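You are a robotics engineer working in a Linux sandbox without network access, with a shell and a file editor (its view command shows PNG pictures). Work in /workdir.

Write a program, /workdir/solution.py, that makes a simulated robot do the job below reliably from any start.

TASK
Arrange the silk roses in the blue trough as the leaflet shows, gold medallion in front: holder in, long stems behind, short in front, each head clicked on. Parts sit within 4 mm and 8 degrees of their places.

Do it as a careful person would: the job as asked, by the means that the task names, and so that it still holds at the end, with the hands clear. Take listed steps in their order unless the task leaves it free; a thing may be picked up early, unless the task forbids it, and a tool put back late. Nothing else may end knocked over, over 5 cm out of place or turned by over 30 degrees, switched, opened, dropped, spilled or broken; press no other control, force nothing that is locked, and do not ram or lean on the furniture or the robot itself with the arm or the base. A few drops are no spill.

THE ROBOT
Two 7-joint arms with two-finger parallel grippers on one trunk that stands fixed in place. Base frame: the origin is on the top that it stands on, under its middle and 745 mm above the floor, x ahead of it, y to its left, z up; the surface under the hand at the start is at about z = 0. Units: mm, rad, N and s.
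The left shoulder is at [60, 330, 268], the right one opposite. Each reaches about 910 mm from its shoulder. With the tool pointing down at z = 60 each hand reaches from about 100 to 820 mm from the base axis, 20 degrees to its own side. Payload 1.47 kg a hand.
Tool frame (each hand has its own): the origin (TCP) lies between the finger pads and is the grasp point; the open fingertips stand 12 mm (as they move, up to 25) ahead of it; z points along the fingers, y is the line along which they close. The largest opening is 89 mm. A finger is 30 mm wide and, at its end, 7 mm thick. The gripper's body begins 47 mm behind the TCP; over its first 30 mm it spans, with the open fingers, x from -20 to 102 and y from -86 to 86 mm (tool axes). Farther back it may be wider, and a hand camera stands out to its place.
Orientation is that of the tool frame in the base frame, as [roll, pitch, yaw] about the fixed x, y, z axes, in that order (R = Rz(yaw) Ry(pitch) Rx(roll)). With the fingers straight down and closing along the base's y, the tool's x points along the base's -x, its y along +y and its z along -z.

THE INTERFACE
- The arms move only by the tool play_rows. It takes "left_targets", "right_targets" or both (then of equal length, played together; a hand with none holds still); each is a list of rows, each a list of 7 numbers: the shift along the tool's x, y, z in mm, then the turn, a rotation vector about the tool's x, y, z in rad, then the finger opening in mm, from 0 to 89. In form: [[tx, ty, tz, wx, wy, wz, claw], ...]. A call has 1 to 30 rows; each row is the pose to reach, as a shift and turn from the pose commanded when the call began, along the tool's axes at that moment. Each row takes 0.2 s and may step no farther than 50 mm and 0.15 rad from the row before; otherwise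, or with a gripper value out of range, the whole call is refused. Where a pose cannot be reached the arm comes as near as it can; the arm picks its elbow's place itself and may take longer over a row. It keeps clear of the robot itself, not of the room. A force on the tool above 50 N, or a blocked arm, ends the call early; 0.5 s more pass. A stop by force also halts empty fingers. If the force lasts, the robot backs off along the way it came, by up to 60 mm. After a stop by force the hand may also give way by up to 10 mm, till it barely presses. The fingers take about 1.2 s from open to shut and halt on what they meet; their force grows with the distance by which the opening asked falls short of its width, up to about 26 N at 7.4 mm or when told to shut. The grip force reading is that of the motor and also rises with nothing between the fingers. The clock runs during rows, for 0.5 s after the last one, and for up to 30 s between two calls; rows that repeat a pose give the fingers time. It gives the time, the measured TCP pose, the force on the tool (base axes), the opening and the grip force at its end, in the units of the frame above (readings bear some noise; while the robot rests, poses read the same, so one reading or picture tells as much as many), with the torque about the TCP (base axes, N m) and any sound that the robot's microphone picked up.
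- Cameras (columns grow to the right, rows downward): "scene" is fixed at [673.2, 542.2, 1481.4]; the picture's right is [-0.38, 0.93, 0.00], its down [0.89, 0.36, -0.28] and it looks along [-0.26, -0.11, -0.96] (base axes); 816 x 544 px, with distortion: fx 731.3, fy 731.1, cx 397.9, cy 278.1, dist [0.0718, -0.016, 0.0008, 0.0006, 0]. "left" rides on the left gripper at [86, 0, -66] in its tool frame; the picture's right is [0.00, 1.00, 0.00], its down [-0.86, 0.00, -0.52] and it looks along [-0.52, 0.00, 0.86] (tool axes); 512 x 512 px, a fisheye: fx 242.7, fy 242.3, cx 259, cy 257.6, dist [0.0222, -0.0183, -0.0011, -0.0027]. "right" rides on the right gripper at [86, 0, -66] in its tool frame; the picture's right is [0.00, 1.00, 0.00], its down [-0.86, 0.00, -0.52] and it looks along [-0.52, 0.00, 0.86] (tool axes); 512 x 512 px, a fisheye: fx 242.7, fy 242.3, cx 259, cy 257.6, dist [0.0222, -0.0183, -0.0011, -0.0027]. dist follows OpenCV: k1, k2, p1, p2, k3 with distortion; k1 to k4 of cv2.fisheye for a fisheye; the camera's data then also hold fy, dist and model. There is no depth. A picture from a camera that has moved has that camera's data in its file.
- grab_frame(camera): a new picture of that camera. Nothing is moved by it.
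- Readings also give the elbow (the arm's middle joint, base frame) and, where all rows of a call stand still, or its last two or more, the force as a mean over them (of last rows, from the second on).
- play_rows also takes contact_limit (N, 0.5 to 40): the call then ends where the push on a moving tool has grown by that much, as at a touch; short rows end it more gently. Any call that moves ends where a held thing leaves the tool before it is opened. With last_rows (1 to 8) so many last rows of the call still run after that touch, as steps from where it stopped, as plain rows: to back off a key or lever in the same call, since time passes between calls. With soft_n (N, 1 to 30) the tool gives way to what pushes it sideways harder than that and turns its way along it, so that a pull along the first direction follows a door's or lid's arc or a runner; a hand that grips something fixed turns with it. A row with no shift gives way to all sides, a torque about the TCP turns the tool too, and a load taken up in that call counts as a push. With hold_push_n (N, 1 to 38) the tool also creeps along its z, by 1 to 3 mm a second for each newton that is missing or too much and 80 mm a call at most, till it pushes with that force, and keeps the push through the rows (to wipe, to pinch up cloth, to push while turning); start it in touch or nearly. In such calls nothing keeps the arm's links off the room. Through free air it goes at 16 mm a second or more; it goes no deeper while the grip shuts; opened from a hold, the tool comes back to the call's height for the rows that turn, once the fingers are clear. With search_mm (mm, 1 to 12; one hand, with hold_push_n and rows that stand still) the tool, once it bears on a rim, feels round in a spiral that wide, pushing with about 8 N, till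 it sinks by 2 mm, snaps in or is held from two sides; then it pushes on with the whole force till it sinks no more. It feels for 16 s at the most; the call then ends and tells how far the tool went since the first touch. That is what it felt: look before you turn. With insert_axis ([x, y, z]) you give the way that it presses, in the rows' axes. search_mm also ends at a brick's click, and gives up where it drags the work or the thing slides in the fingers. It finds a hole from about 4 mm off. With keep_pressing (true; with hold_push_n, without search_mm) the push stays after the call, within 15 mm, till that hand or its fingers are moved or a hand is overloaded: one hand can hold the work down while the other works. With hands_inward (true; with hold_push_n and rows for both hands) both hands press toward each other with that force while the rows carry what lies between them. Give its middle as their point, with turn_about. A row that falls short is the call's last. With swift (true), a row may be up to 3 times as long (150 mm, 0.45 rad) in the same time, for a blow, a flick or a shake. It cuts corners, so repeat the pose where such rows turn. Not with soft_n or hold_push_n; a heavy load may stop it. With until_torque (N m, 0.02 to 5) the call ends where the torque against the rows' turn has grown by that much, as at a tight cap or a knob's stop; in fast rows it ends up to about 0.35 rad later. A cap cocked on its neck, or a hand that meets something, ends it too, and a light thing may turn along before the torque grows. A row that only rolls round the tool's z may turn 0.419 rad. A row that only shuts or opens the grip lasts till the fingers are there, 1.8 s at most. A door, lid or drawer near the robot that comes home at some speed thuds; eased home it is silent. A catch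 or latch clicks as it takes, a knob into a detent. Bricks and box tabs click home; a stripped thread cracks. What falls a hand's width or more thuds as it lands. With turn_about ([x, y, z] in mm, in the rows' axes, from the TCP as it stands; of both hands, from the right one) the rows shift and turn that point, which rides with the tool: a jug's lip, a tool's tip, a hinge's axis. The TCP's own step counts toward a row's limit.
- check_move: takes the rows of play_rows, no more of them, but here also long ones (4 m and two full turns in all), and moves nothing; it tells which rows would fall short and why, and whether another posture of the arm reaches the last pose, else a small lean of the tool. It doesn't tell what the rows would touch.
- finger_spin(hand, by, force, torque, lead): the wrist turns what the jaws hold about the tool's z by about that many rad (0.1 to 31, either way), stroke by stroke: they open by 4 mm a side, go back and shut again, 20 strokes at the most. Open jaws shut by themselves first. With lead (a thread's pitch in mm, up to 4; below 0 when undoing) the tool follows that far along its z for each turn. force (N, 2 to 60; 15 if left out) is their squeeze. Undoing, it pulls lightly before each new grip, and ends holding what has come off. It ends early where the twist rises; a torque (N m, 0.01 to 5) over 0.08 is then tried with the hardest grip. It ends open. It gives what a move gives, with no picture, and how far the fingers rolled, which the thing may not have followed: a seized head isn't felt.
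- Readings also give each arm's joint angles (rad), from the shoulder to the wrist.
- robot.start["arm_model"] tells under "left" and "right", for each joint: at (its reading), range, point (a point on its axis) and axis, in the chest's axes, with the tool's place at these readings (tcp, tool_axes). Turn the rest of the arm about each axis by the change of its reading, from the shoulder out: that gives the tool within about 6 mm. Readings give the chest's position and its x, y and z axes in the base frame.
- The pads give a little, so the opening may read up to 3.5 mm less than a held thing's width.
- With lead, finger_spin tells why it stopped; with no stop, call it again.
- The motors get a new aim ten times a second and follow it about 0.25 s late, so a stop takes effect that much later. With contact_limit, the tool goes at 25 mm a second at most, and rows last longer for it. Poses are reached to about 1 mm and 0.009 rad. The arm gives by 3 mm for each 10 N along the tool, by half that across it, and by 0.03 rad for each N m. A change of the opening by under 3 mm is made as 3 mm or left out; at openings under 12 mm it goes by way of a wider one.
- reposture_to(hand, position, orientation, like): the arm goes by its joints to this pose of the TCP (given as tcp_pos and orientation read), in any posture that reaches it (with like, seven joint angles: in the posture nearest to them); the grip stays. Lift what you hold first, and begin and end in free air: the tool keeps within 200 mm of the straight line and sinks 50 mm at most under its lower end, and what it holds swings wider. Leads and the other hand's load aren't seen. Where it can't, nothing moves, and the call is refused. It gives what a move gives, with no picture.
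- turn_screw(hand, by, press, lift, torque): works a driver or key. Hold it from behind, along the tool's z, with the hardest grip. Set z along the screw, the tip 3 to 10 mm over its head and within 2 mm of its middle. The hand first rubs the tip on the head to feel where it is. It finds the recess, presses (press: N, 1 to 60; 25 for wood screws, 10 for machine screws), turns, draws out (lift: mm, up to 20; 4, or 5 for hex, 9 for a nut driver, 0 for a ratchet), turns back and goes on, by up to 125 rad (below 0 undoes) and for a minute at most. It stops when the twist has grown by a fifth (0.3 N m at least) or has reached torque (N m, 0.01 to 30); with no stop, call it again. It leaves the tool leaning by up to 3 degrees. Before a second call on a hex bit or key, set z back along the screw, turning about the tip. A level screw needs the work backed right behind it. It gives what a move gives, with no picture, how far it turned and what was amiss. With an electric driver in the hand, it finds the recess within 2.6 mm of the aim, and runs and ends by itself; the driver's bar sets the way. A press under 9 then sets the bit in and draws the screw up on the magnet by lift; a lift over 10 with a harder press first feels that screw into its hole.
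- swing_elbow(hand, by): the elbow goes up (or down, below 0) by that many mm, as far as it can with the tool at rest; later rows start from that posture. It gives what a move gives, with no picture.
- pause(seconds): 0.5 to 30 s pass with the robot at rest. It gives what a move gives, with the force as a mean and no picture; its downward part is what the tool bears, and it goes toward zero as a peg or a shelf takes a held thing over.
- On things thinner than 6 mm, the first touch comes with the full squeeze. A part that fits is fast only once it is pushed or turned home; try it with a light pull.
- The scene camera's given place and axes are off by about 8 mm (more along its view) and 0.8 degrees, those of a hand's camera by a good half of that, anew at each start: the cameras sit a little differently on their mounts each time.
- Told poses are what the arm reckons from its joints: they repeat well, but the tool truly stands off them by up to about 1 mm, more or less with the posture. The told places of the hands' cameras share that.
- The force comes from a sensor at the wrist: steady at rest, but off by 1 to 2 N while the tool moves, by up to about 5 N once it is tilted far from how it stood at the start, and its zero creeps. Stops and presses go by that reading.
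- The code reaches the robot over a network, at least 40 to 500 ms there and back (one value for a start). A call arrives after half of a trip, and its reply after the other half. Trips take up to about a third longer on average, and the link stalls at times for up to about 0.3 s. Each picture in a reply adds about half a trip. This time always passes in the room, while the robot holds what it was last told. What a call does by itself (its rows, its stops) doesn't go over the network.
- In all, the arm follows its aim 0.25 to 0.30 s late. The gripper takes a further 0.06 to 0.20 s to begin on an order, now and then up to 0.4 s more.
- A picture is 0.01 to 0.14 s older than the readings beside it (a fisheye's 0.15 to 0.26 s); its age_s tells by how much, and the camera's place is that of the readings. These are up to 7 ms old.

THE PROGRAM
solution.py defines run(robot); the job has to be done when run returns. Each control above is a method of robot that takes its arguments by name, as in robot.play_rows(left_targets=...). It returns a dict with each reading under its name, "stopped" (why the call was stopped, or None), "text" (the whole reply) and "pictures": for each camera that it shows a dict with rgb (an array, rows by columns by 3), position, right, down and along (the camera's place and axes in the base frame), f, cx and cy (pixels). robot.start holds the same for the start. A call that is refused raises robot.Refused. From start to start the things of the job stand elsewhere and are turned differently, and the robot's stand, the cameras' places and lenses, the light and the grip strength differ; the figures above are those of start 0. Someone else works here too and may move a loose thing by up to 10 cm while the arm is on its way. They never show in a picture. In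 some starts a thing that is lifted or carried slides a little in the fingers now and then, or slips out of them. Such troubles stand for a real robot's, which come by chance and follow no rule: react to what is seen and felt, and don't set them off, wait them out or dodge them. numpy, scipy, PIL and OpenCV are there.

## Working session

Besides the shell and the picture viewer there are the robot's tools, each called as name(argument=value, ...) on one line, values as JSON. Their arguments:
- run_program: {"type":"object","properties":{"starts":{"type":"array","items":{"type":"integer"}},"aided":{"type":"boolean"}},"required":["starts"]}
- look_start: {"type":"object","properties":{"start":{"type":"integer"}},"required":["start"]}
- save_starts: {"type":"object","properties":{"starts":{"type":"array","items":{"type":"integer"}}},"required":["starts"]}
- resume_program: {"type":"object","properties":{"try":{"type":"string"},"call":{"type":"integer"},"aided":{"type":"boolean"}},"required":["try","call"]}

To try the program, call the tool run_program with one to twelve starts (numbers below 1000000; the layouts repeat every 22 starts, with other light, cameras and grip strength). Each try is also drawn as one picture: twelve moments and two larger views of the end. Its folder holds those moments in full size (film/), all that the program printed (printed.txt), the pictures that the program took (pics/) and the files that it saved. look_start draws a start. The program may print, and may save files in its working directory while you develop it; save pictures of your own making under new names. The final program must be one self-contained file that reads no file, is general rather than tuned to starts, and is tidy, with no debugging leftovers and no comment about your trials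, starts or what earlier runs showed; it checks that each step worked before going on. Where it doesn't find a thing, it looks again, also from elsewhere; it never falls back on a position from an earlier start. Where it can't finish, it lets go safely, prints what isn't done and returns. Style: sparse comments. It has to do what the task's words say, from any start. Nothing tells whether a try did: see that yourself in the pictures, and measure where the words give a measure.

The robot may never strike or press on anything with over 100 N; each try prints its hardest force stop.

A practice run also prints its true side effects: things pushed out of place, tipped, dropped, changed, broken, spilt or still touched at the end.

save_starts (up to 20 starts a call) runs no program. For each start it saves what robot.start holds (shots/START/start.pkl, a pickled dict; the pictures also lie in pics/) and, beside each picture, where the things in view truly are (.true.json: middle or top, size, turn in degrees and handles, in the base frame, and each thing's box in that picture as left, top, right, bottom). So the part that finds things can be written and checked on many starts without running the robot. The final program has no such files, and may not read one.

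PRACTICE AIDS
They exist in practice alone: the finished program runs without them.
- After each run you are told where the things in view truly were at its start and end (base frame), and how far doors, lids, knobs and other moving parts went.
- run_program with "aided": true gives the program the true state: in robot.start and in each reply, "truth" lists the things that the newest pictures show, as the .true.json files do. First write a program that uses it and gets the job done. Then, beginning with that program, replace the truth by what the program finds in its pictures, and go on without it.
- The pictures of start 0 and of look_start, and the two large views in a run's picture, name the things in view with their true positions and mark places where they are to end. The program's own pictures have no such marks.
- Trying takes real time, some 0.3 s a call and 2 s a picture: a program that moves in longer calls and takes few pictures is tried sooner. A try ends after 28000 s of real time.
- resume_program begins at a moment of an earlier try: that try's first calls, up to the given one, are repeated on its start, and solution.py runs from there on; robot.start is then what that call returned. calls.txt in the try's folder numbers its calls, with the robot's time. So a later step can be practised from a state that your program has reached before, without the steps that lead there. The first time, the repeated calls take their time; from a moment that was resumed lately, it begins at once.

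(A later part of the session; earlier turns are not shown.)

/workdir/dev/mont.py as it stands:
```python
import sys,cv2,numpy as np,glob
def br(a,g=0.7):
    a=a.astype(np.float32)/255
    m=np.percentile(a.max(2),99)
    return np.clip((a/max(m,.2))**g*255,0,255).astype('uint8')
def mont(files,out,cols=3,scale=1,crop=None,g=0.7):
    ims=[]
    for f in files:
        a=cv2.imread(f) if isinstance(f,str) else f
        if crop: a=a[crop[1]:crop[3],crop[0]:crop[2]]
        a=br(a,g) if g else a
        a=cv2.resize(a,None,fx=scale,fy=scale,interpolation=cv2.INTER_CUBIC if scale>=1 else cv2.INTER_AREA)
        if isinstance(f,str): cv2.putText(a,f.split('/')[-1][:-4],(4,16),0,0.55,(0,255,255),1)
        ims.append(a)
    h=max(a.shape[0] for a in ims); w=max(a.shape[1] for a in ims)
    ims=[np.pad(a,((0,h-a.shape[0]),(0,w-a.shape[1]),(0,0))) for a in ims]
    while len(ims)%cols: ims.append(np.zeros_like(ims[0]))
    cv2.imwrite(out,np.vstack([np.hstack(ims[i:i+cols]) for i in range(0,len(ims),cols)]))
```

```bash
cd /workdir && cat dev/vision.py
```

```text
def spin(a):
    return np.column_stack([way(a), way(a + PI / 2), UP])


def ramp(v, lo, hi):
    return np.clip((v - lo) / (hi - lo), 0, 1).astype(np.float32)


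def box(xs, ys, zs):
    return np.stack(np.meshgrid(xs, ys, zs, indexing="ij"), -1).reshape(-1, 3).astype(float)


def ring(radius, z, n=12):
    return np.array([at(radius * way(2 * PI * k / n), z) for k in range(n)])


def rounded(length, width, radius, z):
    corners = box((-1, 1), (-1, 1), [0]) * [length / 2 - radius, width / 2 - radius, 0]
    return np.vstack([ring(radius, z, 16) + corner for corner in corners])


def stem_parts(length):
    """A stem with its foot at the origin; the lower leaf points along x."""
    outline = [(0, 1), (0.2, 7.2), (0.45, 9.9), (0.75, 6.6), (1, 0)]
    leaf = np.array([[3.3 + 18.9 * t, side * w, 44 + 24.1 * t] for t, w in outline for side in (-1, 1)])
    return [np.vstack([ring(3.7, 0), ring(3.7, length - 8)]), np.vstack([ring(2.2, length - 8), ring(2.2, length)]),
            leaf - 1.7 * UP, leaf * [-1, 1, 1] + 1.7 * UP]


BOARD, SOCKET, FLOOR, TOP = 9.0, 22.0, 44.0, 80.0
LENGTH = {"long": 128.0, "short": 93.0}
HOLES = box((-66, 0, 66), (-28, 28), [0])
HEAD = [np.vstack([ring(26.3, 0, 24), ring(23, 7, 16), ring(10, 10), ring(22.5, -10, 16), ring(14, -18)])]
PARTS = {
    "trough": [np.vstack([rounded(211, 106, 14, 81), rounded(207, 102, 12, 85), rounded(202, 97, 10, 43),
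                          rounded(160, 60, 10, 9)])],
    "holder": [np.vstack([rounded(194, 89, 9, 0), rounded(190, 85, 9, -44)])],
    "long": stem_parts(128), "short": stem_parts(93),
    "pink": HEAD, "red": HEAD, "yellow": HEAD, "white": HEAD,
}
COVER = {
    "trough": lambda v: ramp(v.b - v.r, 0.0, 0.25),
    "filled trough": lambda v: np.maximum(ramp(v.b - v.r, 0.0, 0.25), ramp(v.b - v.r, -0.38, -0.28) * ramp(v.r, 0.0, -0.1)),
    "holder": lambda v: ramp(v.green, 0.08, 0.25),
    "stem": lambda v: ramp(v.green, 0.08, 0.35),
    "stem on holder": lambda v: ramp(v.green / np.median(np.r_[v.green[(abs(v.green - 0.33) < 0.15) & v.open], 0.33]), 1.25, 1.6),
    "gold": lambda v: ramp(v.b, -0.45, -0.8) * ramp(v.r, 0.1, 0.25),
    "pink": lambda v: ramp(v.r + v.b, 0.15, 0.55),
    "red": lambda v: ramp(v.r + v.b, 0.2, 0.8),
    "yellow": lambda v: ramp(v.b, -0.45, -0.85) * ramp(v.r, -0.1, 0.05),
    "white": lambda v: ramp(abs(v.r - v.b - 0.1), 0.32, 0.12) * ramp(v.green, 0.27, 0.17) * ramp(v.light, 1.0, 0.85),
}


class Thing:
    """A thing's kind and pose; sunk is how much of its lower end is out of sight."""

    def __init__(self, kind, p, R=np.eye(3), sunk=-np.inf):
        self.kind, self.p, self.R, self.sunk = kind, np.asarray(p, float), R, sunk
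        self.yaw, self.lean = math.atan2(R[1, 0], R[0, 0]), math.acos(np.clip(R[2, 2], -1, 1))

    def point(self, local):
        return self.p + np.asarray(local, float) @ self.R.T

    def parts(self):
        return [self.point(np.maximum(part, [-np.inf, -np.inf, self.sunk])) for part in PARTS[self.kind]]

    def moved(self, shift, turn=np.eye(3), pivot=np.zeros(3)):
        return Thing(self.kind, pivot + shift + turn @ (self.p - pivot), turn @ self.R, self.sunk)

    def on(self, frame):
        """From the axes of frame to those of the base."""
        return self.moved(frame.p, frame.R)

    def seen_from(self, frame):
        return self.moved(-frame.p @ frame.R, frame.R.T)


class View:
    """A picture of the hand camera, white-balanced on the gripper's body."""

    def __init__(self, picture, arm, mount):
        axes = np.column_stack([picture[key] for key in ("right", "down", "along")])
        self.told = np.array(picture["position"], float), Rot.from_matrix(axes).as_matrix()
        self.f, self.c = np.array([picture["f"], picture["fy"]]), np.array([picture["cx"], picture["cy"]])
        self.k = np.array(picture["dist"], float)
        self.place(mount)
        raw = picture["rgb"].astype(np.float32)
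        white = np.median(raw[470:495, 215:300], (0, 1))
        rgb = cv2.GaussianBlur(np.minimum(raw / white, 255 / white.max()), (0, 0), 0.6) + 0.02
        self.light = rgb[..., 1]
        self.r, self.b = np.log(rgb[..., 0] / self.light), np.log(rgb[..., 2] / self.light)
        self.green = np.minimum(-0.6 * self.r - 0.5 * self.b, 0.1 - 2 * self.r)
        rows, columns = np.indices(self.light.shape)
        self.open = (np.hypot(columns - self.c[0], rows - self.c[1]) < 258) & (rows < 400)
        g, tip = 0.48 * arm.gap + 0.5, 26 - 13 * (arm.gap / 89) ** 2.5
        finger = np.vstack([box((-16, 16), (g, g + 9), [tip]), box((-16, 16), (g, g + 16), (tip - 13, tip - 42))])
        link = np.vstack([box((-14, 14), (g + 2, g + 26), [tip - 40]), box((-9, 9), (20, g + 55), [-52])])
        self.hide([arm.p + part * [1, side, 1] @ arm.R.T for part in (finger, link) for side in (-1, 1)])

    def place(self, mount):
        p, R = self.told
        self.p, self.R = p + R @ mount[:3], R @ Rot.from_rotvec(mount[3:]).as_matrix()
        return self

    def bend(self, t):
        return 1 + t ** 2 * (self.k[0] + t ** 2 * (self.k[1] + t ** 2 * (self.k[2] + t ** 2 * self.k[3])))

    def pixel(self, points):
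        X = (points - self.p) @ self.R
        r = np.hypot(X[..., 0], X[..., 1]) + 1e-9
        t = np.arctan2(r, X[..., 2])
        return X[..., :2] * (t * self.bend(np.minimum(t, 1.4)) / r)[..., None] * self.f + self.c

    def hit(self, pixels, z):
        """Where the rays through these pixels meet the level z."""
        x = (pixels - self.c) / self.f
        t = r = np.hypot(x[..., 0], x[..., 1]) + 1e-9
        for _ in range(5):
            t = r / self.bend(t)
        ray = np.concatenate([x * (np.sin(t) / r)[..., None], np.cos(t)[..., None]], -1) @ self.R.T
        return self.p + ray * ((z - self.p[2]) / np.minimum(ray[..., 2], -0.05))[..., None]

    def hide(self, parts, rim=0):
        """Leave these convex parts out of all that is measured in this view."""
        mask = np.zeros(self.open.shape, np.uint8)
        for part in parts:
            cv2.fillConvexPoly(mask, cv2.convexHull(self.pixel(part).round().astype(np.int32)), 1)
        self.open = self.open & (cv2.dilate(mask, np.ones((2 * rim + 1,) * 2, np.uint8)) == 0)
        return self

    def sample(self, image, points):
        """The image's values at these points; NaN where they aren't in view."""
        column, row = np.clip(self.pixel(points).round().astype(int), 0, len(image) - 1).T
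        return np.where(self.open[row, column], image[row, column], np.nan)

    def holes(self):
        """Pixels of small dark spots in the holder's green."""
        around = cv2.medianBlur((np.clip(self.light, 0, 1) * 255).astype(np.uint8), 25) / 255
        dark = 1 - self.light / np.maximum(around, 0.03)
        count, labels, stats, _ = cv2.connectedComponentsWithStats(((dark > 0.3) & self.open).astype(np.uint8))
        found = []
        for n in range(1, count):
            x, y, w, h, area = stats[n]
            if 8 < area < 330 and area > 0.55 * w * h and max(w, h) < 2 * min(w, h) and min(x, y) > 4:
                crop = np.s_[y - 4:y + h + 4, x - 4:x + w + 4]
                spot = cv2.dilate((labels[crop] == n).astype(np.uint8), np.ones((3, 3), np.uint8)) > 0
                if np.mean(self.green[crop][~spot] > 0.15) > 0.8 and self.open[crop][spot].all():
                    m = cv2.moments(ramp(dark[crop], 0.12, 0.42) * spot)
                    found.append([x - 4 + m["m10"] / m["m00"], y - 4 + m["m01"] / m["m00"]])
        return np.array(found).reshape(-1, 2)


class Patch:
    """The part of a view around some points, redrawn without distortion."""

    def __init__(self, view, cover, points, margin):
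        rays = (points - view.p) / np.linalg.norm(points - view.p, axis=1)[:, None]
        along = rays.mean(0) / np.linalg.norm(rays.mean(0))
        side = np.cross(rays[np.argmin(rays @ along)], along)
        side /= np.linalg.norm(side)
        self.p, self.R = view.p, np.column_stack([side, np.cross(along, side), along])
        self.f, self.corner = view.f[0], 0
        self.f *= min(1, 200 / np.ptp(self.flat(points), axis=0).max())
        flat = self.flat(points)
        self.corner, self.size = flat.min(0) - margin, tuple(int(n) for n in np.ptp(flat, axis=0) + 2 * margin)
        u, v = np.meshgrid(*[np.arange(n) + c for n, c in zip(self.size, self.corner)])
        source = view.pixel(view.p + np.dstack([u, v, np.full_like(u, self.f)]) @ self.R.T).astype(np.float32)
        self.cover, self.open = (cv2.remap(a.astype(np.float32), source, None, cv2.INTER_LINEAR) for a in (cover, view.open))

    def flat(self, points):
        X = (points - self.p) @ self.R
        return X[:, :2] / np.maximum(X[:, 2:], 5) * self.f - self.corner

    def draw(self, parts):
        canvas = np.zeros((4 * self.size[1], 4 * self.size[0]), np.uint8)
        for part in parts:
            outline = cv2.convexHull(np.clip(self.flat(part) * 64 + 24, -9e4, 9e4).astype(np.int32))
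            cv2.fillConvexPoly(canvas, outline, 255, shift=4)
        return cv2.resize(canvas, self.size, interpolation=cv2.INTER_AREA) / np.float32(255)

    def misfit(self, parts, blur):
        return cv2.GaussianBlur((self.draw(parts) - self.cover) * self.open, (0, 0), blur).ravel()


def fit(views, cover, thing, doubt, axes=np.eye(3), pivot=None, blurs=(3, 1)):
    """Move a thing till its outline matches the cover in all views.

    doubt gives the expected shifts along and turns about the axes; zeros keep them. The result tells the
    share of the outline that is covered, the cover that spills over it, and a gain to rank rival fits by.
    """
    pivot, points = thing.p if pivot is None else pivot, np.vstack(thing.parts())
    patches = [Patch(view, COVER[cover](view), points, 4 * blurs[0]) for view in views]
    levers = [np.linalg.norm(np.cross(axis, points - pivot), axis=1).max() for axis in axes.T]
    doubt = np.array(doubt, float)
    steps = np.diag(0.5 / np.r_[1, 1, 1, levers])[doubt > 0]
    stiff, x = np.diag(0.3 * (steps.sum(1) / doubt[doubt > 0]) ** 2), np.zeros(len(steps))

    def posed(x):
        shift, turn = (x @ steps).reshape(2, 3) @ axes.T
        return thing.moved(shift, Rot.from_rotvec(turn).as_matrix(), pivot)

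    def misfit(x, blur):
        parts = posed(x).parts()
        return np.concatenate([patch.misfit(parts, blur) for patch in patches])

    for blur in blurs:
        for _ in range(10):
            J = np.array([misfit(x + e, blur) - misfit(x - e, blur) for e in np.eye(len(x))]) / 2
            move = np.linalg.solve(J @ J.T + stiff + 0.01 * np.eye(len(x)), -J @ misfit(x, blur) - stiff @ x)
            x = x + np.clip(move, -3 * blur, 3 * blur)
            if np.abs(move).max() < 0.1 * blur:
                break
    found = posed(x)
    drawn = [patch.draw(found.parts()) * patch.open for patch in patches]
    area, met = np.array([[d.sum(), (d * patch.cover).sum()] for d, patch in zip(drawn, patches)]).T
    found.share = met.sum() / max(area.sum(), 60)
    found.spill = sum((patch.cover * patch.open).sum() for patch in patches) / max(met.sum(), 1) - 1
    found.gain = (2 * met - area) @ [patch.f ** -2 for patch in patches]
    return found


def match_holes(view, z, stretch):
    """The holder with its top at level z, and the numbers and pixels of its holes; None if not seen."""
    pixels = view.holes()
    spots, pattern, found = view.hit(pixels, z) @ [1, 1j, 0], HOLES @ [1, 1j, 0], None
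    for a, b in itertools.combinations(spots, 2):
        for i, j in itertools.permutations(range(6), 2):
            turn = (b - a) / (pattern[j] - pattern[i])
            if abs(abs(turn) - 1) < stretch and turn.imag >= 0:
                apart = np.abs((a + turn * (pattern - pattern[i]))[:, None] - spots)
                seen = np.flatnonzero(apart.min(1) < 3)
                if len(seen) > (len(found[1]) if found else 4):
                    near = apart.argmin(1)[seen]
                    turn, middle = np.polyfit(pattern[seen], spots[near], 1)
                    found = Thing("holder", [middle.real, middle.imag, z], spin(np.angle(turn))), seen, pixels[near]
    return found


def calibrate(sights):
    """The camera's offset on its mount and the holder's pose, from its holes in several views."""
    first = sights[0][1]

    def misfit(x):
        holes = Thing("holder", at(x[6:], first.p[2]), spin(x[8])).point(HOLES)
        errors = [view.place(x[:6]).pixel(holes[seen if holder.R[:, 0] @ first.R[:, 0] > 0 else 5 - seen]) - pixels
                  for view, holder, seen, pixels in sights]
        return np.r_[np.vstack(errors).ravel(), 0.02 * x[:3], 10 * x[3:6]]

    best = least_squares(misfit, np.r_[np.zeros(6), first.p[:2], first.yaw], x_scale="jac")
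    return best.x[:6], Thing("holder", at(best.x[6:], first.p[2]), spin(best.x[8])), best.fun[:-6].std()


XS, YS = np.arange(150, 640, 2.0), np.arange(-300, 820, 2.0)


def agreed(views, cover, points):
    """The least cover of each point among the views that show it, if two do."""
    values = np.array([view.sample(COVER[cover](view), points) for view in views])
    return np.where(np.isfinite(values).sum(0) > 1, np.nan_to_num(values, nan=1).min(0), 0)


def within(trough, points, rim):
    return (np.abs((points - trough.p) @ trough.R)[..., :2] < [105 + rim, 52.5 + rim]).all(-1)


def find_trough(views, cover):
    points = box(XS, YS, [70])
    mask = (agreed(views, cover, points) > 0.5).reshape(len(XS), -1).astype(np.uint8)
    _, labels, stats, _ = cv2.connectedComponentsWithStats(mask)
    if stats[1:, 4].max(initial=0) < 2500:
        return None
    points = points[labels.ravel() == 1 + stats[1:, 4].argmax()]
    x, y, _ = np.linalg.svd(points - points.mean(0), full_matrices=False)[2][0]
    return Thing("trough", at(points.mean(0), 0), spin(math.atan2(y, x) % PI))


def best_fit(views, guesses, doubt):
    rough = [fit(views, "stem", guess, doubt, blurs=(2.5,)) for guess in guesses]
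    return fit(views, "stem", max(rough, key=lambda stem: stem.gain), doubt, blurs=(2, 1))


def nearest(views, p, count):
    return sorted(views, key=lambda view: span(view.p, p))[:count]


def find_stems(views, trough):
    """The stems outside the trough: first those that stand, then those that lie."""
    points = box(XS, YS, [0])
    points, stems = points[~within(trough, points, 3)], []
    spots = points[agreed(views, "stem", points + 50 * UP) > 0.3]
    height = np.mean([agreed(views, "stem", spots + z * UP) for z in range(34, 94, 6)], 0)
    for spot in spots[np.argsort(-height)[:(height > 0.75).sum()]]:
        if all(span(spot, stem.p) > 12 for stem in stems):
            guesses = [Thing(kind, at(spot, BOARD), spin(k * PI / 3), SOCKET) for kind in LENGTH for k in range(3)]
            stems.append(best_fit(nearest(views, spot, 3), guesses, (4, 4, 0, 0, 0, 1)))
    stems = [stem for stem in stems if stem.share > 0.5]
    views = [copy.copy(view).hide(trough.parts() + [part for stem in stems for part in stem.parts()], 3) for view in views]
    levels = np.arange(4, 50, 5)
    filled = np.array([agreed(views, "stem", points + z * UP) for z in levels]) > 0.5
    mask = np.zeros((len(XS), len(YS)), np.uint8)
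    cells = tuple(((points[:, :2] - [XS[0], YS[0]]) / 2).round().astype(int).T)
    mask[cells] = filled.any(0)
    count, labels = cv2.connectedComponents(cv2.dilate(mask, np.ones((5, 5), np.uint8)))
    for n in range(1, count):
        level, cell = np.nonzero(filled & (labels[cells] == n))
        cloud = points[cell] + levels[level, None] * UP
        if len(cloud) > 80:
            axis = np.linalg.svd(cloud - cloud.mean(0), full_matrices=False)[2][0]
            ends = np.percentile((cloud - cloud.mean(0)) @ axis, [1, 99])
            if ends[1] - ends[0] > 55:
                middle = cloud.mean(0) + ends.mean() * axis
                stems.append(best_fit(nearest(views, middle, 3), lying(middle, axis), (8, 8, 8, 0.5, 0.5, 0.5)))
    return [stem for stem in stems if stem.share > 0.5]


def lying(middle, axis):
    """The ways in which a stem may lie along an axis."""
    side = np.cross(UP, axis) / np.linalg.norm(np.cross(UP, axis))
    return [Thing(kind, middle - z * length / 2, np.column_stack([side, np.cross(z, side), z]) @ spin(roll))
            for kind, length in LENGTH.items() for z in (axis, -axis) for roll in (-PI / 4, 0, PI / 4)]


def shade(view, head):
    """The colour of a head that matched as red or pink."""
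    points = head.point(box(*[np.arange(-12, 13, 2)] * 2, [0]))
    red, blue = (np.nansum(view.sample(np.exp(channel) * view.light, points)) for channel in (view.r, view.b))
    return head.kind if head.kind not in ("pink", "red") else "red" if red > 2 * blue else "pink"


def find_heads(views, trough, colour):
    """Places where a disc of this colour stands out from its surroundings, the clearest first."""
    points = box(XS, YS, [48])
    cover = agreed(views, colour, points).reshape(len(XS), -1)
    radius = 2 * np.hypot(*np.mgrid[-20:21, -20:21])
    disc, around = radius < 20, (radius > 30) & (radius < 38)
    score = cv2.filter2D(cover, -1, disc / disc.sum() - around / around.sum()).ravel()
    score[within(trough, points, 15)] = 0
    heads = []
    while score.max() > 0.4:
        heads.append(Thing(colour, at(points[score.argmax()], 52)))
        score[np.linalg.norm(points - heads[-1].p, axis=1) < 40] = 0
    return [head for head in heads if shade(*nearest(views, head.p, 1), head) == colour]
```

```bash
cd /workdir && cat dev/job.py
```

```text
# Holes are numbered as in HOLES; the odd ones are in the back row, away from the medallion.
STEMS = {5: "long", 3: "long", 1: "long", 4: "short", 2: "short", 0: "short"}
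HEADS = {0: "pink", 2: "yellow", 4: "pink", 1: "white", 3: "red", 5: "white"}
GRASP = {"long": 119.0, "short": 92.0}
ASKEW = math.radians(20)
CRUISE = 275.0
# Boxes (low and high corner, in the tool's axes) round the hand's links, body, camera and wrist.
HAND = np.array([[[-9, -65, -55], [9, 65, -25]], [[-26, -55, -115], [32, 55, -47]],
                 [[30, -25, -110], [114, 25, -62]], [[-55, -55, -330], [55, 55, -115]]], float)


def around(step, turns):
    """Offsets in a plane, from the middle outward."""
    grid = box(*[np.arange(-turns, turns + 1)] * 2, [0]) @ [[1, 0, 0], [0.5, 0.87, 0], [0, 0, 0]]
    return sorted((step * p for p in grid if np.linalg.norm(p) < turns + 0.1), key=lambda p: math.hypot(p[0], 1.1 * p[1]))


class Job:
    def __init__(self, robot):
        self.robot, self.arm = robot, Arm(robot, "left")
        self.mount = np.zeros(6)
        self.trough = self.held = self.spare = None
        self.filled, self.stems, self.heads, self.loose = False, {}, {}, []

    # Moving and looking

    def look(self):
        return View(self.robot.grab_frame(camera="left")["pictures"]["left"], self.arm, self.mount)

    def reaches(self, p, R):
        return any(q[5] < 0 for q in self.arm.chain.postures(p, R))

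    def clear(self, p, R, but=None):
        """Whether the hand at this pose keeps off all known things."""
        things = [thing for thing in self.loose + self.placed() if thing is not but]
        clouds = [np.linspace(part.min(0), part.max(0), 12) if thing.kind in LENGTH else part
                  for thing in things for part in thing.parts()]
        points = ((np.vstack(clouds + [np.zeros((0, 3))]) - p) @ R)[:, None]
        return not ((points > HAND[:, 0] - 6) & (points < HAND[:, 1] + 6)).all(2).any()

    def rise(self, z=CRUISE):
        if self.arm.p[2] < z - 5:
            self.arm.shift((z - self.arm.p[2]) * UP, step=25)

    def hover(self, p, headings, ahead=0.0):
        """Go over the things to the first heading in reach, with the point ahead of the TCP at p."""
        poses = [(p - ahead * way(a), down(a)) for a in headings]
        for p, R in sorted(poses, key=lambda pose: not self.reaches(*pose)):
            if self.arm.travel(p, R):
                return
            if self.arm.stopped:
                raise Trouble("the arm met something on its way")
        raise Trouble("a place is out of reach")

    def ease(self, p, R=None, step=8, limit=4):
        if not self.arm.move(p, R, step=step, contact_limit=limit):
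            raise Trouble("the hand touched something")

    def survey(self, low=-40, high=640):
        self.rise()
        ys = np.linspace(low, high, round((high - low) / 150) + 1)
        views = []
        for y in ys[::-1] if self.arm.p[1] > ys.mean() else ys:
            self.hover(np.array([400, y, CRUISE]), (PI, 2.5, 3.8))
            views.append(self.look())
        return views

    def placed(self):
        return [thing.on(self.trough) for thing in (*self.stems.values(), *self.heads.values())]

    def track(self):
        """Find the trough again from where the hand is. True if it is where it was."""
        held = [self.held.on(self.arm)] if self.held else []
        view = self.look().hide([part for thing in held + self.placed() for part in thing.parts()], 3)
        cover = "filled trough" if self.filled else "trough"
        seen = fit([view], cover, self.trough, (9, 9, 0, 0, 0, 0.2))
        if seen.share > 0.8 and np.abs(seen.point(HOLES) - self.trough.point(HOLES)).max() < 1.8:
            return True
        seen = fit([view], cover, seen, (9, 9, 0, 0, 0, 0.2), blurs=(5, 2, 1))
        if seen.share < 0.8:
            seen = self.spot_trough(self.survey(100, 500))
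        self.trough = seen
        return False

    def spot_trough(self, views):
        cover = "filled trough" if self.filled else "trough"
        seen = find_trough(views, cover)
        if seen is None:
            raise Trouble("the trough isn't seen")
        if self.trough and seen.R[:, 0] @ self.trough.R[:, 0] < 0:
            seen = seen.moved(0, spin(PI), seen.p)
        return fit(nearest(views, seen.p, 2), cover, seen, (9, 9, 0, 0, 0, 0.2), blurs=(5, 2, 1))

    def tool_pose(self, target):
        """The pose of the tool that brings the held thing to target."""
        R = target.R @ self.held.R.T
        return target.p - R @ self.held.p, R

    def take(self, thing, width):
        self.arm.grip(0)
        if abs(self.arm.gap - width) > 3.5:
            self.arm.grip(min(89, width + 25))
            raise Trouble(f"the grip missed ({thing.kind})")
        self.held, self.width = thing.seen_from(self.arm), width
        self.loose = [other for other in self.loose if span(other.p, thing.p) > 10]

    def holding(self):
        if self.arm.gap < 0.6 * self.width:
            kind, self.held = self.held.kind, None
            raise Trouble(f"it slipped out of the fingers ({kind})")

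    def release(self, claw):
        self.arm.grip(claw)
        self.held = None

    def set_down(self):
        """Stand what the hand holds on the free part of the board."""
        self.rise(CRUISE + 30)
        if self.arm.gap > 3:
            self.hover(at(self.spare, CRUISE + 30), self.arm.yaw + np.array([0, 0.6, -0.6, PI]))
            lowest = min(part[:, 2].min() for part in self.held.on(self.arm).parts())
            self.arm.shift((BOARD + 35 - lowest) * UP, step=10, contact_limit=3)
            if not self.arm.stopped:
                self.arm.shift(-45 * UP, step=3, contact_limit=2)
        self.release(min(89, self.width + 25))
        self.rise()

    # Trough and holder

    def prepare(self):
        """Find trough and holder, calibrate the camera on the holder's holes, and find the front."""
        self.arm.grip(89)
        views = self.survey()
        self.holder = self.spot_holder(views)
        self.spare = self.holder.p
        for _ in range(4):
            sights = []
            for k, z in ((0, 205), (1, 205), (1, 150), (2, 150), (0, 150), (0, 205)):
                bearing = math.atan2(*(self.holder.p - self.arm.chain.shoulder)[1::-1])
                self.hover(at(self.holder.p, z + 12), bearing + 1.1 + 2 * k + np.array([0, 0.4, -0.4]))
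                view = self.look()
                match = match_holes(view, TOP - 27, 0.15)
                if match:
                    sights.append((view, *match))
                    self.holder = match[0]
            if len(sights) > 4:
                mount, self.holder, error = calibrate(sights)
                if error < 0.35:
                    break
            else:
                self.holder = self.spot_holder(self.survey())
        else:
            raise Trouble("the camera couldn't be calibrated")
        self.mount = mount
        self.trough = self.spot_trough([view.place(mount) for view in views])
        self.overlook()
        for _ in range(4):
            front = self.trough.yaw - PI / 2
            self.hover(at(self.trough.p + 150 * way(front), 215), front + np.array([0, 0.5, -0.5, 1, -1, 1.5, -1.5]), 86)
            view = self.look()
            medallion = self.trough.point(box(np.arange(-6, 7, 2), [-52], np.arange(54, 67, 2)))
            if np.nan_to_num(view.sample(COVER["gold"](view), medallion)).mean() > 0.3:
                return
            self.trough = self.trough.moved(0, spin(PI), self.trough.p)
        raise Trouble("the medallion isn't seen")

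    def spot_holder(self, views):
        matches = [(span(view.p, match[0].p), match[0]) for view in views
                   for match in [match_holes(view, TOP - 27, 0.15)] if match]
        if not matches:
            raise Trouble("the holder isn't seen")
        return min(matches, key=lambda match: match[0])[1]

    def lengthwise(self, thing):
        return thing.yaw % PI + np.array([0, PI])

    def overlook(self):
        """Measure the empty trough from straight above, till it stays put."""
        self.rise(215)
        for _ in range(5):
            self.hover(at(self.trough.p, 215), self.lengthwise(self.trough), 60)
            if self.track():
                self.trough = fit([self.look()], "trough", self.trough, (9, 9, 0, 0, 0, 0.2))
                return
        raise Trouble("the trough doesn't stay put")

    def put_holder(self):
        arm = self.arm
        arm.grip(89)
        self.overlook()
        for _ in range(6):
            self.hover(at(self.holder.p, 215), self.lengthwise(self.holder))
            before = self.holder
            self.ease(at(before.p, 150), step=20)
            match = match_holes(self.look(), TOP - 27, 0.04)
            self.holder = match[0] if match else self.spot_holder(self.survey())
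            if match and span(before.p, self.holder.p) < 1.5:
                break
            self.rise(215)
        else:
            raise Trouble("the holder doesn't stay put")
        self.spare = self.holder.p
        heading = arm.yaw + wrap(self.holder.yaw - arm.yaw, PI)
        arm.claw = 40
        self.ease(at(self.holder.p, 115), down(heading), step=15)
        self.ease(at(self.holder.p, 81), down(heading))
        self.take(Thing("holder", self.holder.p, spin(heading)), 10)
        arm.shift(20 * UP, step=8)
        self.rise(228)
        self.track()
        for _ in range(3):
            heading = min(self.lengthwise(self.trough), key=lambda a: abs(wrap(a - arm.yaw)))
            self.hover(at(self.trough.p, 228), (heading, heading + PI))
            for z in (150, 135):
                self.holding()
                seen = fit([self.look()], "holder", self.held.on(arm), (3, 1, 5, 0.01, 0.03, 0.05), arm.R, arm.p)
                self.held = seen.seen_from(arm)
                heading = seen.yaw + wrap(self.trough.yaw - seen.yaw, PI)
                arm.move(*self.tool_pose(Thing("holder", at(self.trough.p, z), spin(heading))), step=10, contact_limit=5)
            arm.shift(-16 * UP, step=3, contact_limit=5)
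            if not arm.stopped:
                arm.shift(-46 * UP, step=5, contact_limit=6)
            if self.held.on(arm).p[2] < TOP + 4:
                break
            self.rise(228)
            self.hover(at(self.spare, 228), self.lengthwise(self.holder))
            self.track()
        else:
            raise Trouble("the holder doesn't go into the trough")
        self.release(40)
        self.filled = True
        self.rise(215)

    def check_holder(self):
        self.arm.grip(89)
        for turn in (0, 1, -1):
            self.hover(at(self.trough.p, 215), self.lengthwise(self.trough) + turn, 40)
            view = self.look()
            match = match_holes(view, TOP, 0.025)
            if match:
                self.trough = fit([view], "filled trough", self.trough, (9, 9, 0, 0, 0, 0.2))
                holder = match[0].moved(0, spin(PI * (match[0].R[:, 0] @ self.trough.R[:, 0] < 0)), match[0].p)
                self.holes = holder.seen_from(self.trough).point(HOLES)
                if span(holder.p, self.trough.p) < 4:
                    return
        raise Trouble("the holder doesn't sit in the trough")

    # Stems

    def pick_stem(self, stem, hole):
        arm, length = self.arm, LENGTH[stem.kind]
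        goal, foot = self.trough.point(self.holes[hole]), stem.p[2]
        self.rise()
        self.hover(at(stem.p, 230), stem.yaw % PI + np.array([0.8, 0.8 + PI, -0.8, PI - 0.8]) + PI * (stem.yaw % PI < 1))
        arm.grip(24)
        views = [self.look()]
        stem = self.study(views, stem)

        def merit(a):
            pick, put = down(stem.yaw + a), down(self.trough.yaw + a)
            return (not self.clear(at(stem.p, foot + GRASP[stem.kind]), pick, stem),
                    not (self.reaches(at(goal, 310), put) and self.reaches(at(stem.p, 230), pick)))

        heading = stem.yaw + min((ASKEW, PI - ASKEW, -ASKEW, PI + ASKEW), key=merit)
        self.hover(at(stem.p, 230), [heading])
        self.ease(at(stem.p, foot + length + 42), down(heading), step=15)
        views.append(self.look())
        seen = self.study(views, stem)
        if span(seen.p, stem.p) > 2.5 or seen.kind != stem.kind:
            raise Trouble("the stem has moved")
        heading += wrap(seen.yaw - stem.yaw, PI)
        self.ease(at(seen.p, seen.p[2] + length + 30), down(heading))
        self.ease(at(seen.p, seen.p[2] + GRASP[stem.kind]), down(heading))
        self.take(Thing(seen.kind, seen.p, seen.R), 8)
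        self.held = self.held.moved([0, -self.held.p[1], 0])
        arm.shift(32 * UP, step=8)
        self.rise(GRASP[stem.kind] + 160)

    def study(self, views, stem):
        """A standing stem's length, place and heading, from close by."""
        guesses = [Thing(kind, stem.p, spin(stem.yaw + turn), SOCKET) for kind in LENGTH for turn in (0, PI)]
        seen = max((fit(views, "stem", guess, (4, 4, 0.5 * len(views) - 0.5, 0, 0, 0.3)) for guess in guesses), key=lambda s: s.gain)
        if seen.share < 0.75:
            raise Trouble("the stem isn't where it was")
        return seen

    def sight(self, hole):
        """Measure the held stem and the hole under it in one picture."""
        arm, view = self.arm, self.look()
        self.holding()
        goal = self.trough.point(self.holes[hole])
        spot = min(view.hit(view.holes(), TOP), key=lambda p: span(p, goal), default=None)
        if spot is None or span(spot, goal) > 4.5:
            spot = goal
        view.hide([part for thing in self.placed() for part in thing.parts()], 2)
        view.hide([arm.p + box((-16, 16), (-9, 9), (-25, 28)) @ arm.R.T, spot + ring(5, 0)], 1)
        seen = fit([view], "stem on holder", self.held.on(arm), (0.5, 0.4, 2, 0.012, 0.03, 0.2), arm.R,
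                   arm.p + 15 * arm.R[:, 2], blurs=(2, 1))
        self.held = seen.seen_from(arm)
        return spot

    def aim(self, target, limit=3):
        """Bring the held thing to target, closing the gap that the first move leaves."""
        p, R = self.tool_pose(target)
        for k in range(3):
            if not self.arm.move(p, R, step=8, settle=1, contact_limit=limit) or span(self.held.on(self.arm).p, target.p) < 0.25:
                break

    def put_stem(self, hole):
        arm, kind = self.arm, self.held.kind
        upright = lambda p, z: Thing(kind, at(p, z), spin(self.trough.yaw + turn))
        for _ in range(4):
            goal = self.trough.point(self.holes[hole])
            turn = 0
            turn = 0 if self.reaches(*self.tool_pose(upright(goal, 200))) else PI
            p, R = self.tool_pose(upright(goal, 200))
            self.hover(p, [math.atan2(R[1, 0], R[0, 0])])
            self.holding()
            if self.track():
                break
        for attempt in range(3):
            self.ease(*self.tool_pose(upright(goal, TOP + 28)), step=12)
            before = self.held
            goal = self.sight(hole)
            if np.linalg.norm(before.p - self.held.p) > 2 or abs(wrap(before.yaw - self.held.yaw)) > 0.1:
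                self.ease(*self.tool_pose(upright(goal, TOP + 28)))
                goal = self.sight(hole)
            level = TOP + 7
            for offset in around(0.9, 1 + attempt):
                self.aim(upright(goal + arm.R @ offset, level))
                arm.shift((TOP - 8 - level) * UP, step=2, contact_limit=2.5)
                if not arm.stopped:
                    arm.shift((FLOOR - 7 - self.held.on(arm).p[2]) * UP, step=5, contact_limit=4)
                self.holding()
                foot = self.held.on(arm).p
                if foot[2] < TOP - 12:
                    self.release(24)
                    self.stems[hole] = Thing(kind, at(foot, FLOOR), spin(self.trough.yaw + turn), TOP - FLOOR).seen_from(self.trough)
                    return
                level = foot[2] + 2.5
                arm.shift(2.5 * UP)
        raise Trouble("the stem doesn't go into its hole")

    def check_stem(self, hole):
        """Look at a stem in its hole, and turn it if its leaves don't run along the trough."""
        arm, stem = self.arm, self.stems[hole].on(self.trough)
        for _ in range(3):
            self.rise(FLOOR + LENGTH[stem.kind] + 55)
            others = [part for thing in self.placed() if span(thing.p, stem.p) > 10 for part in thing.parts()]
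            seen = fit([self.look().hide(others, 2)], "stem on holder", stem, (0.7, 0.7, 3, 0, 0, 0.3))
            if seen.share < 0.5:
                del self.stems[hole]
                raise Trouble("the stem isn't in its hole")
            error = wrap(self.trough.yaw - seen.yaw, PI)
            if abs(error) < 0.07:
                return
            heading = arm.yaw + wrap(seen.yaw + ASKEW - arm.yaw, PI)
            heading = min(heading, heading - 2 * ASKEW, key=lambda a: abs(a - arm.yaw))
            self.ease(at(stem.p, arm.p[2]), down(heading))
            self.ease(at(stem.p, FLOOR + GRASP[stem.kind]), down(heading))
            arm.grip(0)
            arm.move(arm.p, down(heading + error))
            arm.grip(24)

    def plant(self, hole):
        kind = STEMS[hole]
        if not any(thing.kind == kind for thing in self.loose):
            self.take_stock()
        stems = [thing for thing in self.loose if thing.kind == kind]
        if not stems:
            raise Trouble(f"no {kind} stem is seen")
        stem = min(stems, key=lambda stem: (stem.lean > 0.2, span(stem.p, self.trough.p)))
        if stem.lean > 0.2:
            raise Trouble("a stem lies flat")
        self.pick_stem(stem, hole)
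        self.put_stem(hole)
        self.check_stem(hole)

    def take_stock(self):
        self.arm.grip(89)
        views = self.survey()
        self.loose = find_stems(views, self.trough)
        for colour in set(HEADS.values()):
            wanted = sum(HEADS[hole] == colour and hole not in self.heads for hole in HEADS)
            self.loose += find_heads(views, self.trough, colour)[:wanted]

    # Heads

    def pick_head(self, head):
        arm = self.arm
        self.rise()
        heading = min(PI / 2 + np.array([0, 0.7, -0.7, PI / 2, PI]), key=lambda a: (
            not self.clear(at(head.p, 57), down(a), head), not self.reaches(at(head.p, 240), down(a))))
        self.hover(at(head.p, 240), [heading], 40)
        arm.claw = 70
        places = [head.p]
        for ahead, z in ((86, 130), (0, 100)):
            self.ease(at(head.p - ahead * way(heading), z), down(heading), step=20)
            view = self.look()
            seen = fit([view], head.kind, head, (9, 9, 9 * bool(ahead), 0, 0, 0), blurs=(5, 2, 1))
            if seen.share < 0.75 or shade(view, seen) != head.kind or abs(seen.p[2] - 52) > 7:
                raise Trouble("the head isn't where it was")
            places.append(seen.p)
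            head = Thing(head.kind, at(seen.p, 52))
        if span(*places[1:]) > 2.5:
            raise Trouble("the head has moved")
        head = Thing(head.kind, at(places[1], 52), spin(PI / 2))
        self.ease(at(head.p, 57), down(heading))
        self.take(head, 48.5)
        self.held = self.held.moved([0, -self.held.p[1], 0])
        arm.shift(20 * UP, step=5)
        self.rise()

    def put_head(self, hole):
        arm, kind = self.arm, self.held.kind
        seat = FLOOR + LENGTH[STEMS[hole]] + 21
        for _ in range(4):
            goal = self.stems[hole].on(self.trough).p
            self.hover(at(goal, CRUISE), self.lengthwise(self.trough))
            self.holding()
            if self.track():
                break
        R = arm.R.copy()
        upright = lambda p, z: Thing(kind, at(p, z), down(math.atan2(R[1, 0], R[0, 0])) @ self.held.R)
        outward = at(goal - arm.chain.shoulder, 0) / span(goal, arm.chain.shoulder)
        self.ease(*self.tool_pose(upright(goal, seat + 22)), step=12)
        level, highest = seat + 18, seat + 8
        for offset in around(1.7, 3):
            self.aim(upright(goal + R @ offset, level))
            arm.shift((seat - 6 - level) * UP, step=2.5, contact_limit=3)
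            self.holding()
            z = self.held.on(arm).p[2]
            highest = max(highest, z)
            if z < highest - 2:
                arm.shift(-9 * (UP + 0.3 * outward), step=2, contact_limit=17)
                if "snap" in arm.text:
                    arm.move(*self.tool_pose(upright(goal, self.held.on(arm).p[2] + 0.5)))
                    self.release(64)
                    self.heads[hole] = Thing(kind, at(goal, seat)).seen_from(self.trough)
                    return
            level = highest + 3
            arm.shift((level - self.held.on(arm).p[2]) * UP)
        raise Trouble("the head doesn't click on")

    def crown(self, hole):
        colour = HEADS[hole]
        if not any(thing.kind == colour for thing in self.loose):
            self.take_stock()
        heads = [thing for thing in self.loose if thing.kind == colour]
        if not heads:
            raise Trouble(f"no {colour} head is seen")
        self.pick_head(min(heads, key=lambda head: span(head.p, self.trough.p)))
        self.put_head(hole)
        self.rise()
        view, head = self.look(), self.heads[hole].on(self.trough)
        if np.nanmean(view.sample(view.green < 0.2 if colour == "white" else COVER[colour](view), head.point(ring(12, 0)))) < 0.6:
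            del self.heads[hole]
            raise Trouble("the head isn't on its stem")

    # The whole job

    def attempt(self, name, step, done=lambda: False, tries=4):
        for _ in range(tries):
            try:
                step()
                return True
            except (Trouble, self.robot.Refused) as trouble:
                print(f"{name}: {trouble}")
                self.loose = []
                self.recover()
                if done():
                    return True
        print(f"not done: {name}")
        return False

    def recover(self):
        try:
            if self.held:
                self.set_down()
            self.rise()
        except (Trouble, self.robot.Refused) as trouble:
            print(f"letting go: {trouble}")

    def run(self):
        right = Arm(self.robot, "right")
        if right.p[1] > -250:
            right.move(at(right.p, max(right.p[2], 330)))
            right.move(np.array([480, -380, 380]), down(PI / 2), step=40)
        if (self.attempt("finding the trough", self.prepare) and self.attempt("holder", self.put_holder)
                and self.attempt("holder's seat", self.check_holder)):
            for hole, kind in STEMS.items():
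                self.attempt(f"{kind} stem", lambda: self.plant(hole), lambda: hole in self.stems)
            self.loose = []
            for hole, colour in HEADS.items():
                if hole in self.stems:
                    self.attempt(f"{colour} head", lambda: self.crown(hole))
                else:
                    print(f"not done: {colour} head")
        else:
            print("not done: stems and heads")
        self.rise(330)


def run(robot):
    Job(robot).run()
```

```bash
cd /workdir && cat dev/dbg.py dev/off.py dev/data.py; ls runs/021_start2 runs/021_start11; wc runs/021_start*/dbg.txt
```

```text
import json, pickle, traceback, sys as _sys
np.set_printoptions(precision=2, suppress=True, linewidth=200)
LOG = []; TXT = open('dbg.txt', 'w'); STATE = {'t': 0, 'truth': []}
def note(*a): print('%6.1f' % STATE['t'], *a, file=TXT, flush=True)
_read = Arm.read
def read(s, rep):
    _read(s, rep); STATE['t'] = rep['time_s']
    x = [l[:160] for l in rep['text'].split('\n') if not l.startswith(('right_', 'left_', 'chest', 'time', 'left joints', 'right joints')) and not any(k in l for k in ('picture', 'hardest press', 'stops so far'))]
    if x: note('  X', s.p, s.force, x)
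Arm.read = read
def look(s):
    rep = s.robot.grab_frame(camera='left'); STATE['truth'] = rep.get('truth', [])
    f = _sys._getframe(1); tag = f.f_code.co_name + '<' + f.f_back.f_code.co_name
    LOG.append(dict(tag=tag, truth=STATE['truth'], p=s.arm.p.tolist(), R=s.arm.R.tolist(), yaw=s.arm.yaw, gap=s.arm.gap, t=STATE['t'], q=s.arm.q.tolist(), mount=s.mount.tolist(),
                    held=s.held and [s.held.kind, s.held.p.tolist(), s.held.R.tolist()], placed=[[t.kind, t.p.tolist(), t.R.tolist()] for t in s.placed()]))
    json.dump(LOG, open('log.json', 'w'))
    note('look', len(LOG) - 1, tag, s.arm.p, round(s.arm.yaw, 2), s.arm.gap)
    return View(rep['pictures']['left'], s.arm, s.mount)
Job.look = look
def truth_of(t):
    key = {'long': 'rose stem', 'short': 'rose stem', 'trough': 'trough', 'holder': 'holder'}.get(t.kind, 'silk')
    c = t.point([0, 0, {'long': 64, 'short': 46.5, 'trough': 47, 'holder': -10}.get(t.kind, -10.5)])
    T = [u for u in STATE['truth'] if key in u['name']]
    if not T: return ''
    u = min(T, key=lambda u: np.linalg.norm(c - u['centre']))
    return 'err %s yaw %.1f tilt %.1f/%d' % (c - u['centre'], wrap(math.degrees(t.yaw) - u['yaw'], 360 if t.kind in LENGTH else 180), math.degrees(t.lean), u['tilt'])
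_fit = fit
def fit(views, cover, thing, *a, **k):
    r = _fit(views, cover, thing, *a, **k); who = _sys._getframe(1).f_code.co_name
    if who not in ('<listcomp>', '<genexpr>') and not (who == 'best_fit' and k.get('blurs') == (2.5,)):
        note('  fit', who, r.kind, r.p, 'd', r.p - thing.p, 'dyaw %.1f share %.2f spill %.2f' % (math.degrees(wrap(r.yaw - thing.yaw)), r.share, r.spill), truth_of(r))
    return r
def spy(name, show=lambda s, r: ''):
    f = getattr(Job, name)
    def g(s, *a, **k):
        r = f(s, *a, **k); note(name, show(s, r)); return r
    setattr(Job, name, g)
spy('study', lambda s, r: '%s %s yaw %.1f share %.2f %s' % (r.kind, r.p, math.degrees(r.yaw), r.share, truth_of(r)))
spy('prepare', lambda s, r: '%s trough %s %.1f' % (s.mount * [1, 1, 1, 1e3, 1e3, 1e3], s.trough.p, math.degrees(s.trough.yaw)))
spy('sight', lambda s, r: 'hole %s held %s' % (r, s.held.p))
spy('aim', lambda s, r: s.held.on(s.arm).p)
spy('take', lambda s, r: '%s %s gap %.1f' % (s.held.kind, s.held.p, s.arm.gap))
spy('take_stock', lambda s, r: [(t.kind, t.p.round().tolist(), round(t.lean, 1)) for t in s.loose])
spy('put_stem'); spy('put_head'); spy('put_holder'); spy('check_holder', lambda s, r: s.holes[[0, 5]].ravel())
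_cal = calibrate
def calibrate(s):
    r = _cal(s); note('calibrate', len(s), r[0] * [1, 1, 1, 1e3, 1e3, 1e3], r[2], truth_of(r[1])); return r
_init = Trouble.__init__
Trouble.__init__ = lambda s, *a: (note('TROUBLE', *a), Exception.__init__(s, *a))[1]
import sys,itertools,time,pickle; sys.path.insert(0,'dev')
from data import *
from mont import *
import types
np.set_printoptions(precision=2,suppress=True,linewidth=170)
def setup(g,*files):
    for f in files: exec(open(f'dev/{f}.py').read(),g)
def arm(l): return types.SimpleNamespace(p=np.array(l['p']),R=np.array(l['R']),gap=l['gap'])
def wb(v): 
    n=np.dstack([np.exp(v.b),np.ones_like(v.b),np.exp(v.r)])*v.light[...,None]
    return np.clip(n**.8*200,0,255).astype('u1')
cm=lambda a,lo,hi: cv2.applyColorMap((np.clip((a-lo)/(hi-lo),0,1)*255).astype('u1'),cv2.COLORMAP_TURBO)
import json,glob,numpy as np,cv2
def load(f):
    d=json.load(open(f[:-4]+'.json')); d['rgb']=cv2.imread(f)[...,::-1].copy(); d['name']=f
    return d
def log(run):
    L=json.load(open(f'runs/{run}/log.json')); F=[f for f in sorted(glob.glob(f'runs/{run}/pics/*_left.png')) if not f.split('/')[-1].startswith('000')]
    assert len(F)==len(L),(len(F),len(L))
    for l,f in zip(L,F): l['file']=f
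    return L
def near(T, name, p, d=1e9):
    c = [t for t in T if name in t['name'] and np.linalg.norm(np.array(t['centre'][:len(p)]) - p) < d]
    return min(c, key=lambda t: np.linalg.norm(np.array(t['centre'][:len(p)]) - p)) if c else None
import os
RUNS=sorted(r for r in os.listdir('runs') if r[:3] in ('018','019','020'))
runs/021_start11:
calls.txt
dbg.txt
film
film.png
log.json
pics
printed.txt
solution.py

runs/021_start2:
calls.txt
dbg.txt
film
film.png
log.json
pics
printed.txt
solution.py
  290  4695 26824 runs/021_start11/dbg.txt
  381  5402 33238 runs/021_start2/dbg.txt
  671 10097 60062 total
```

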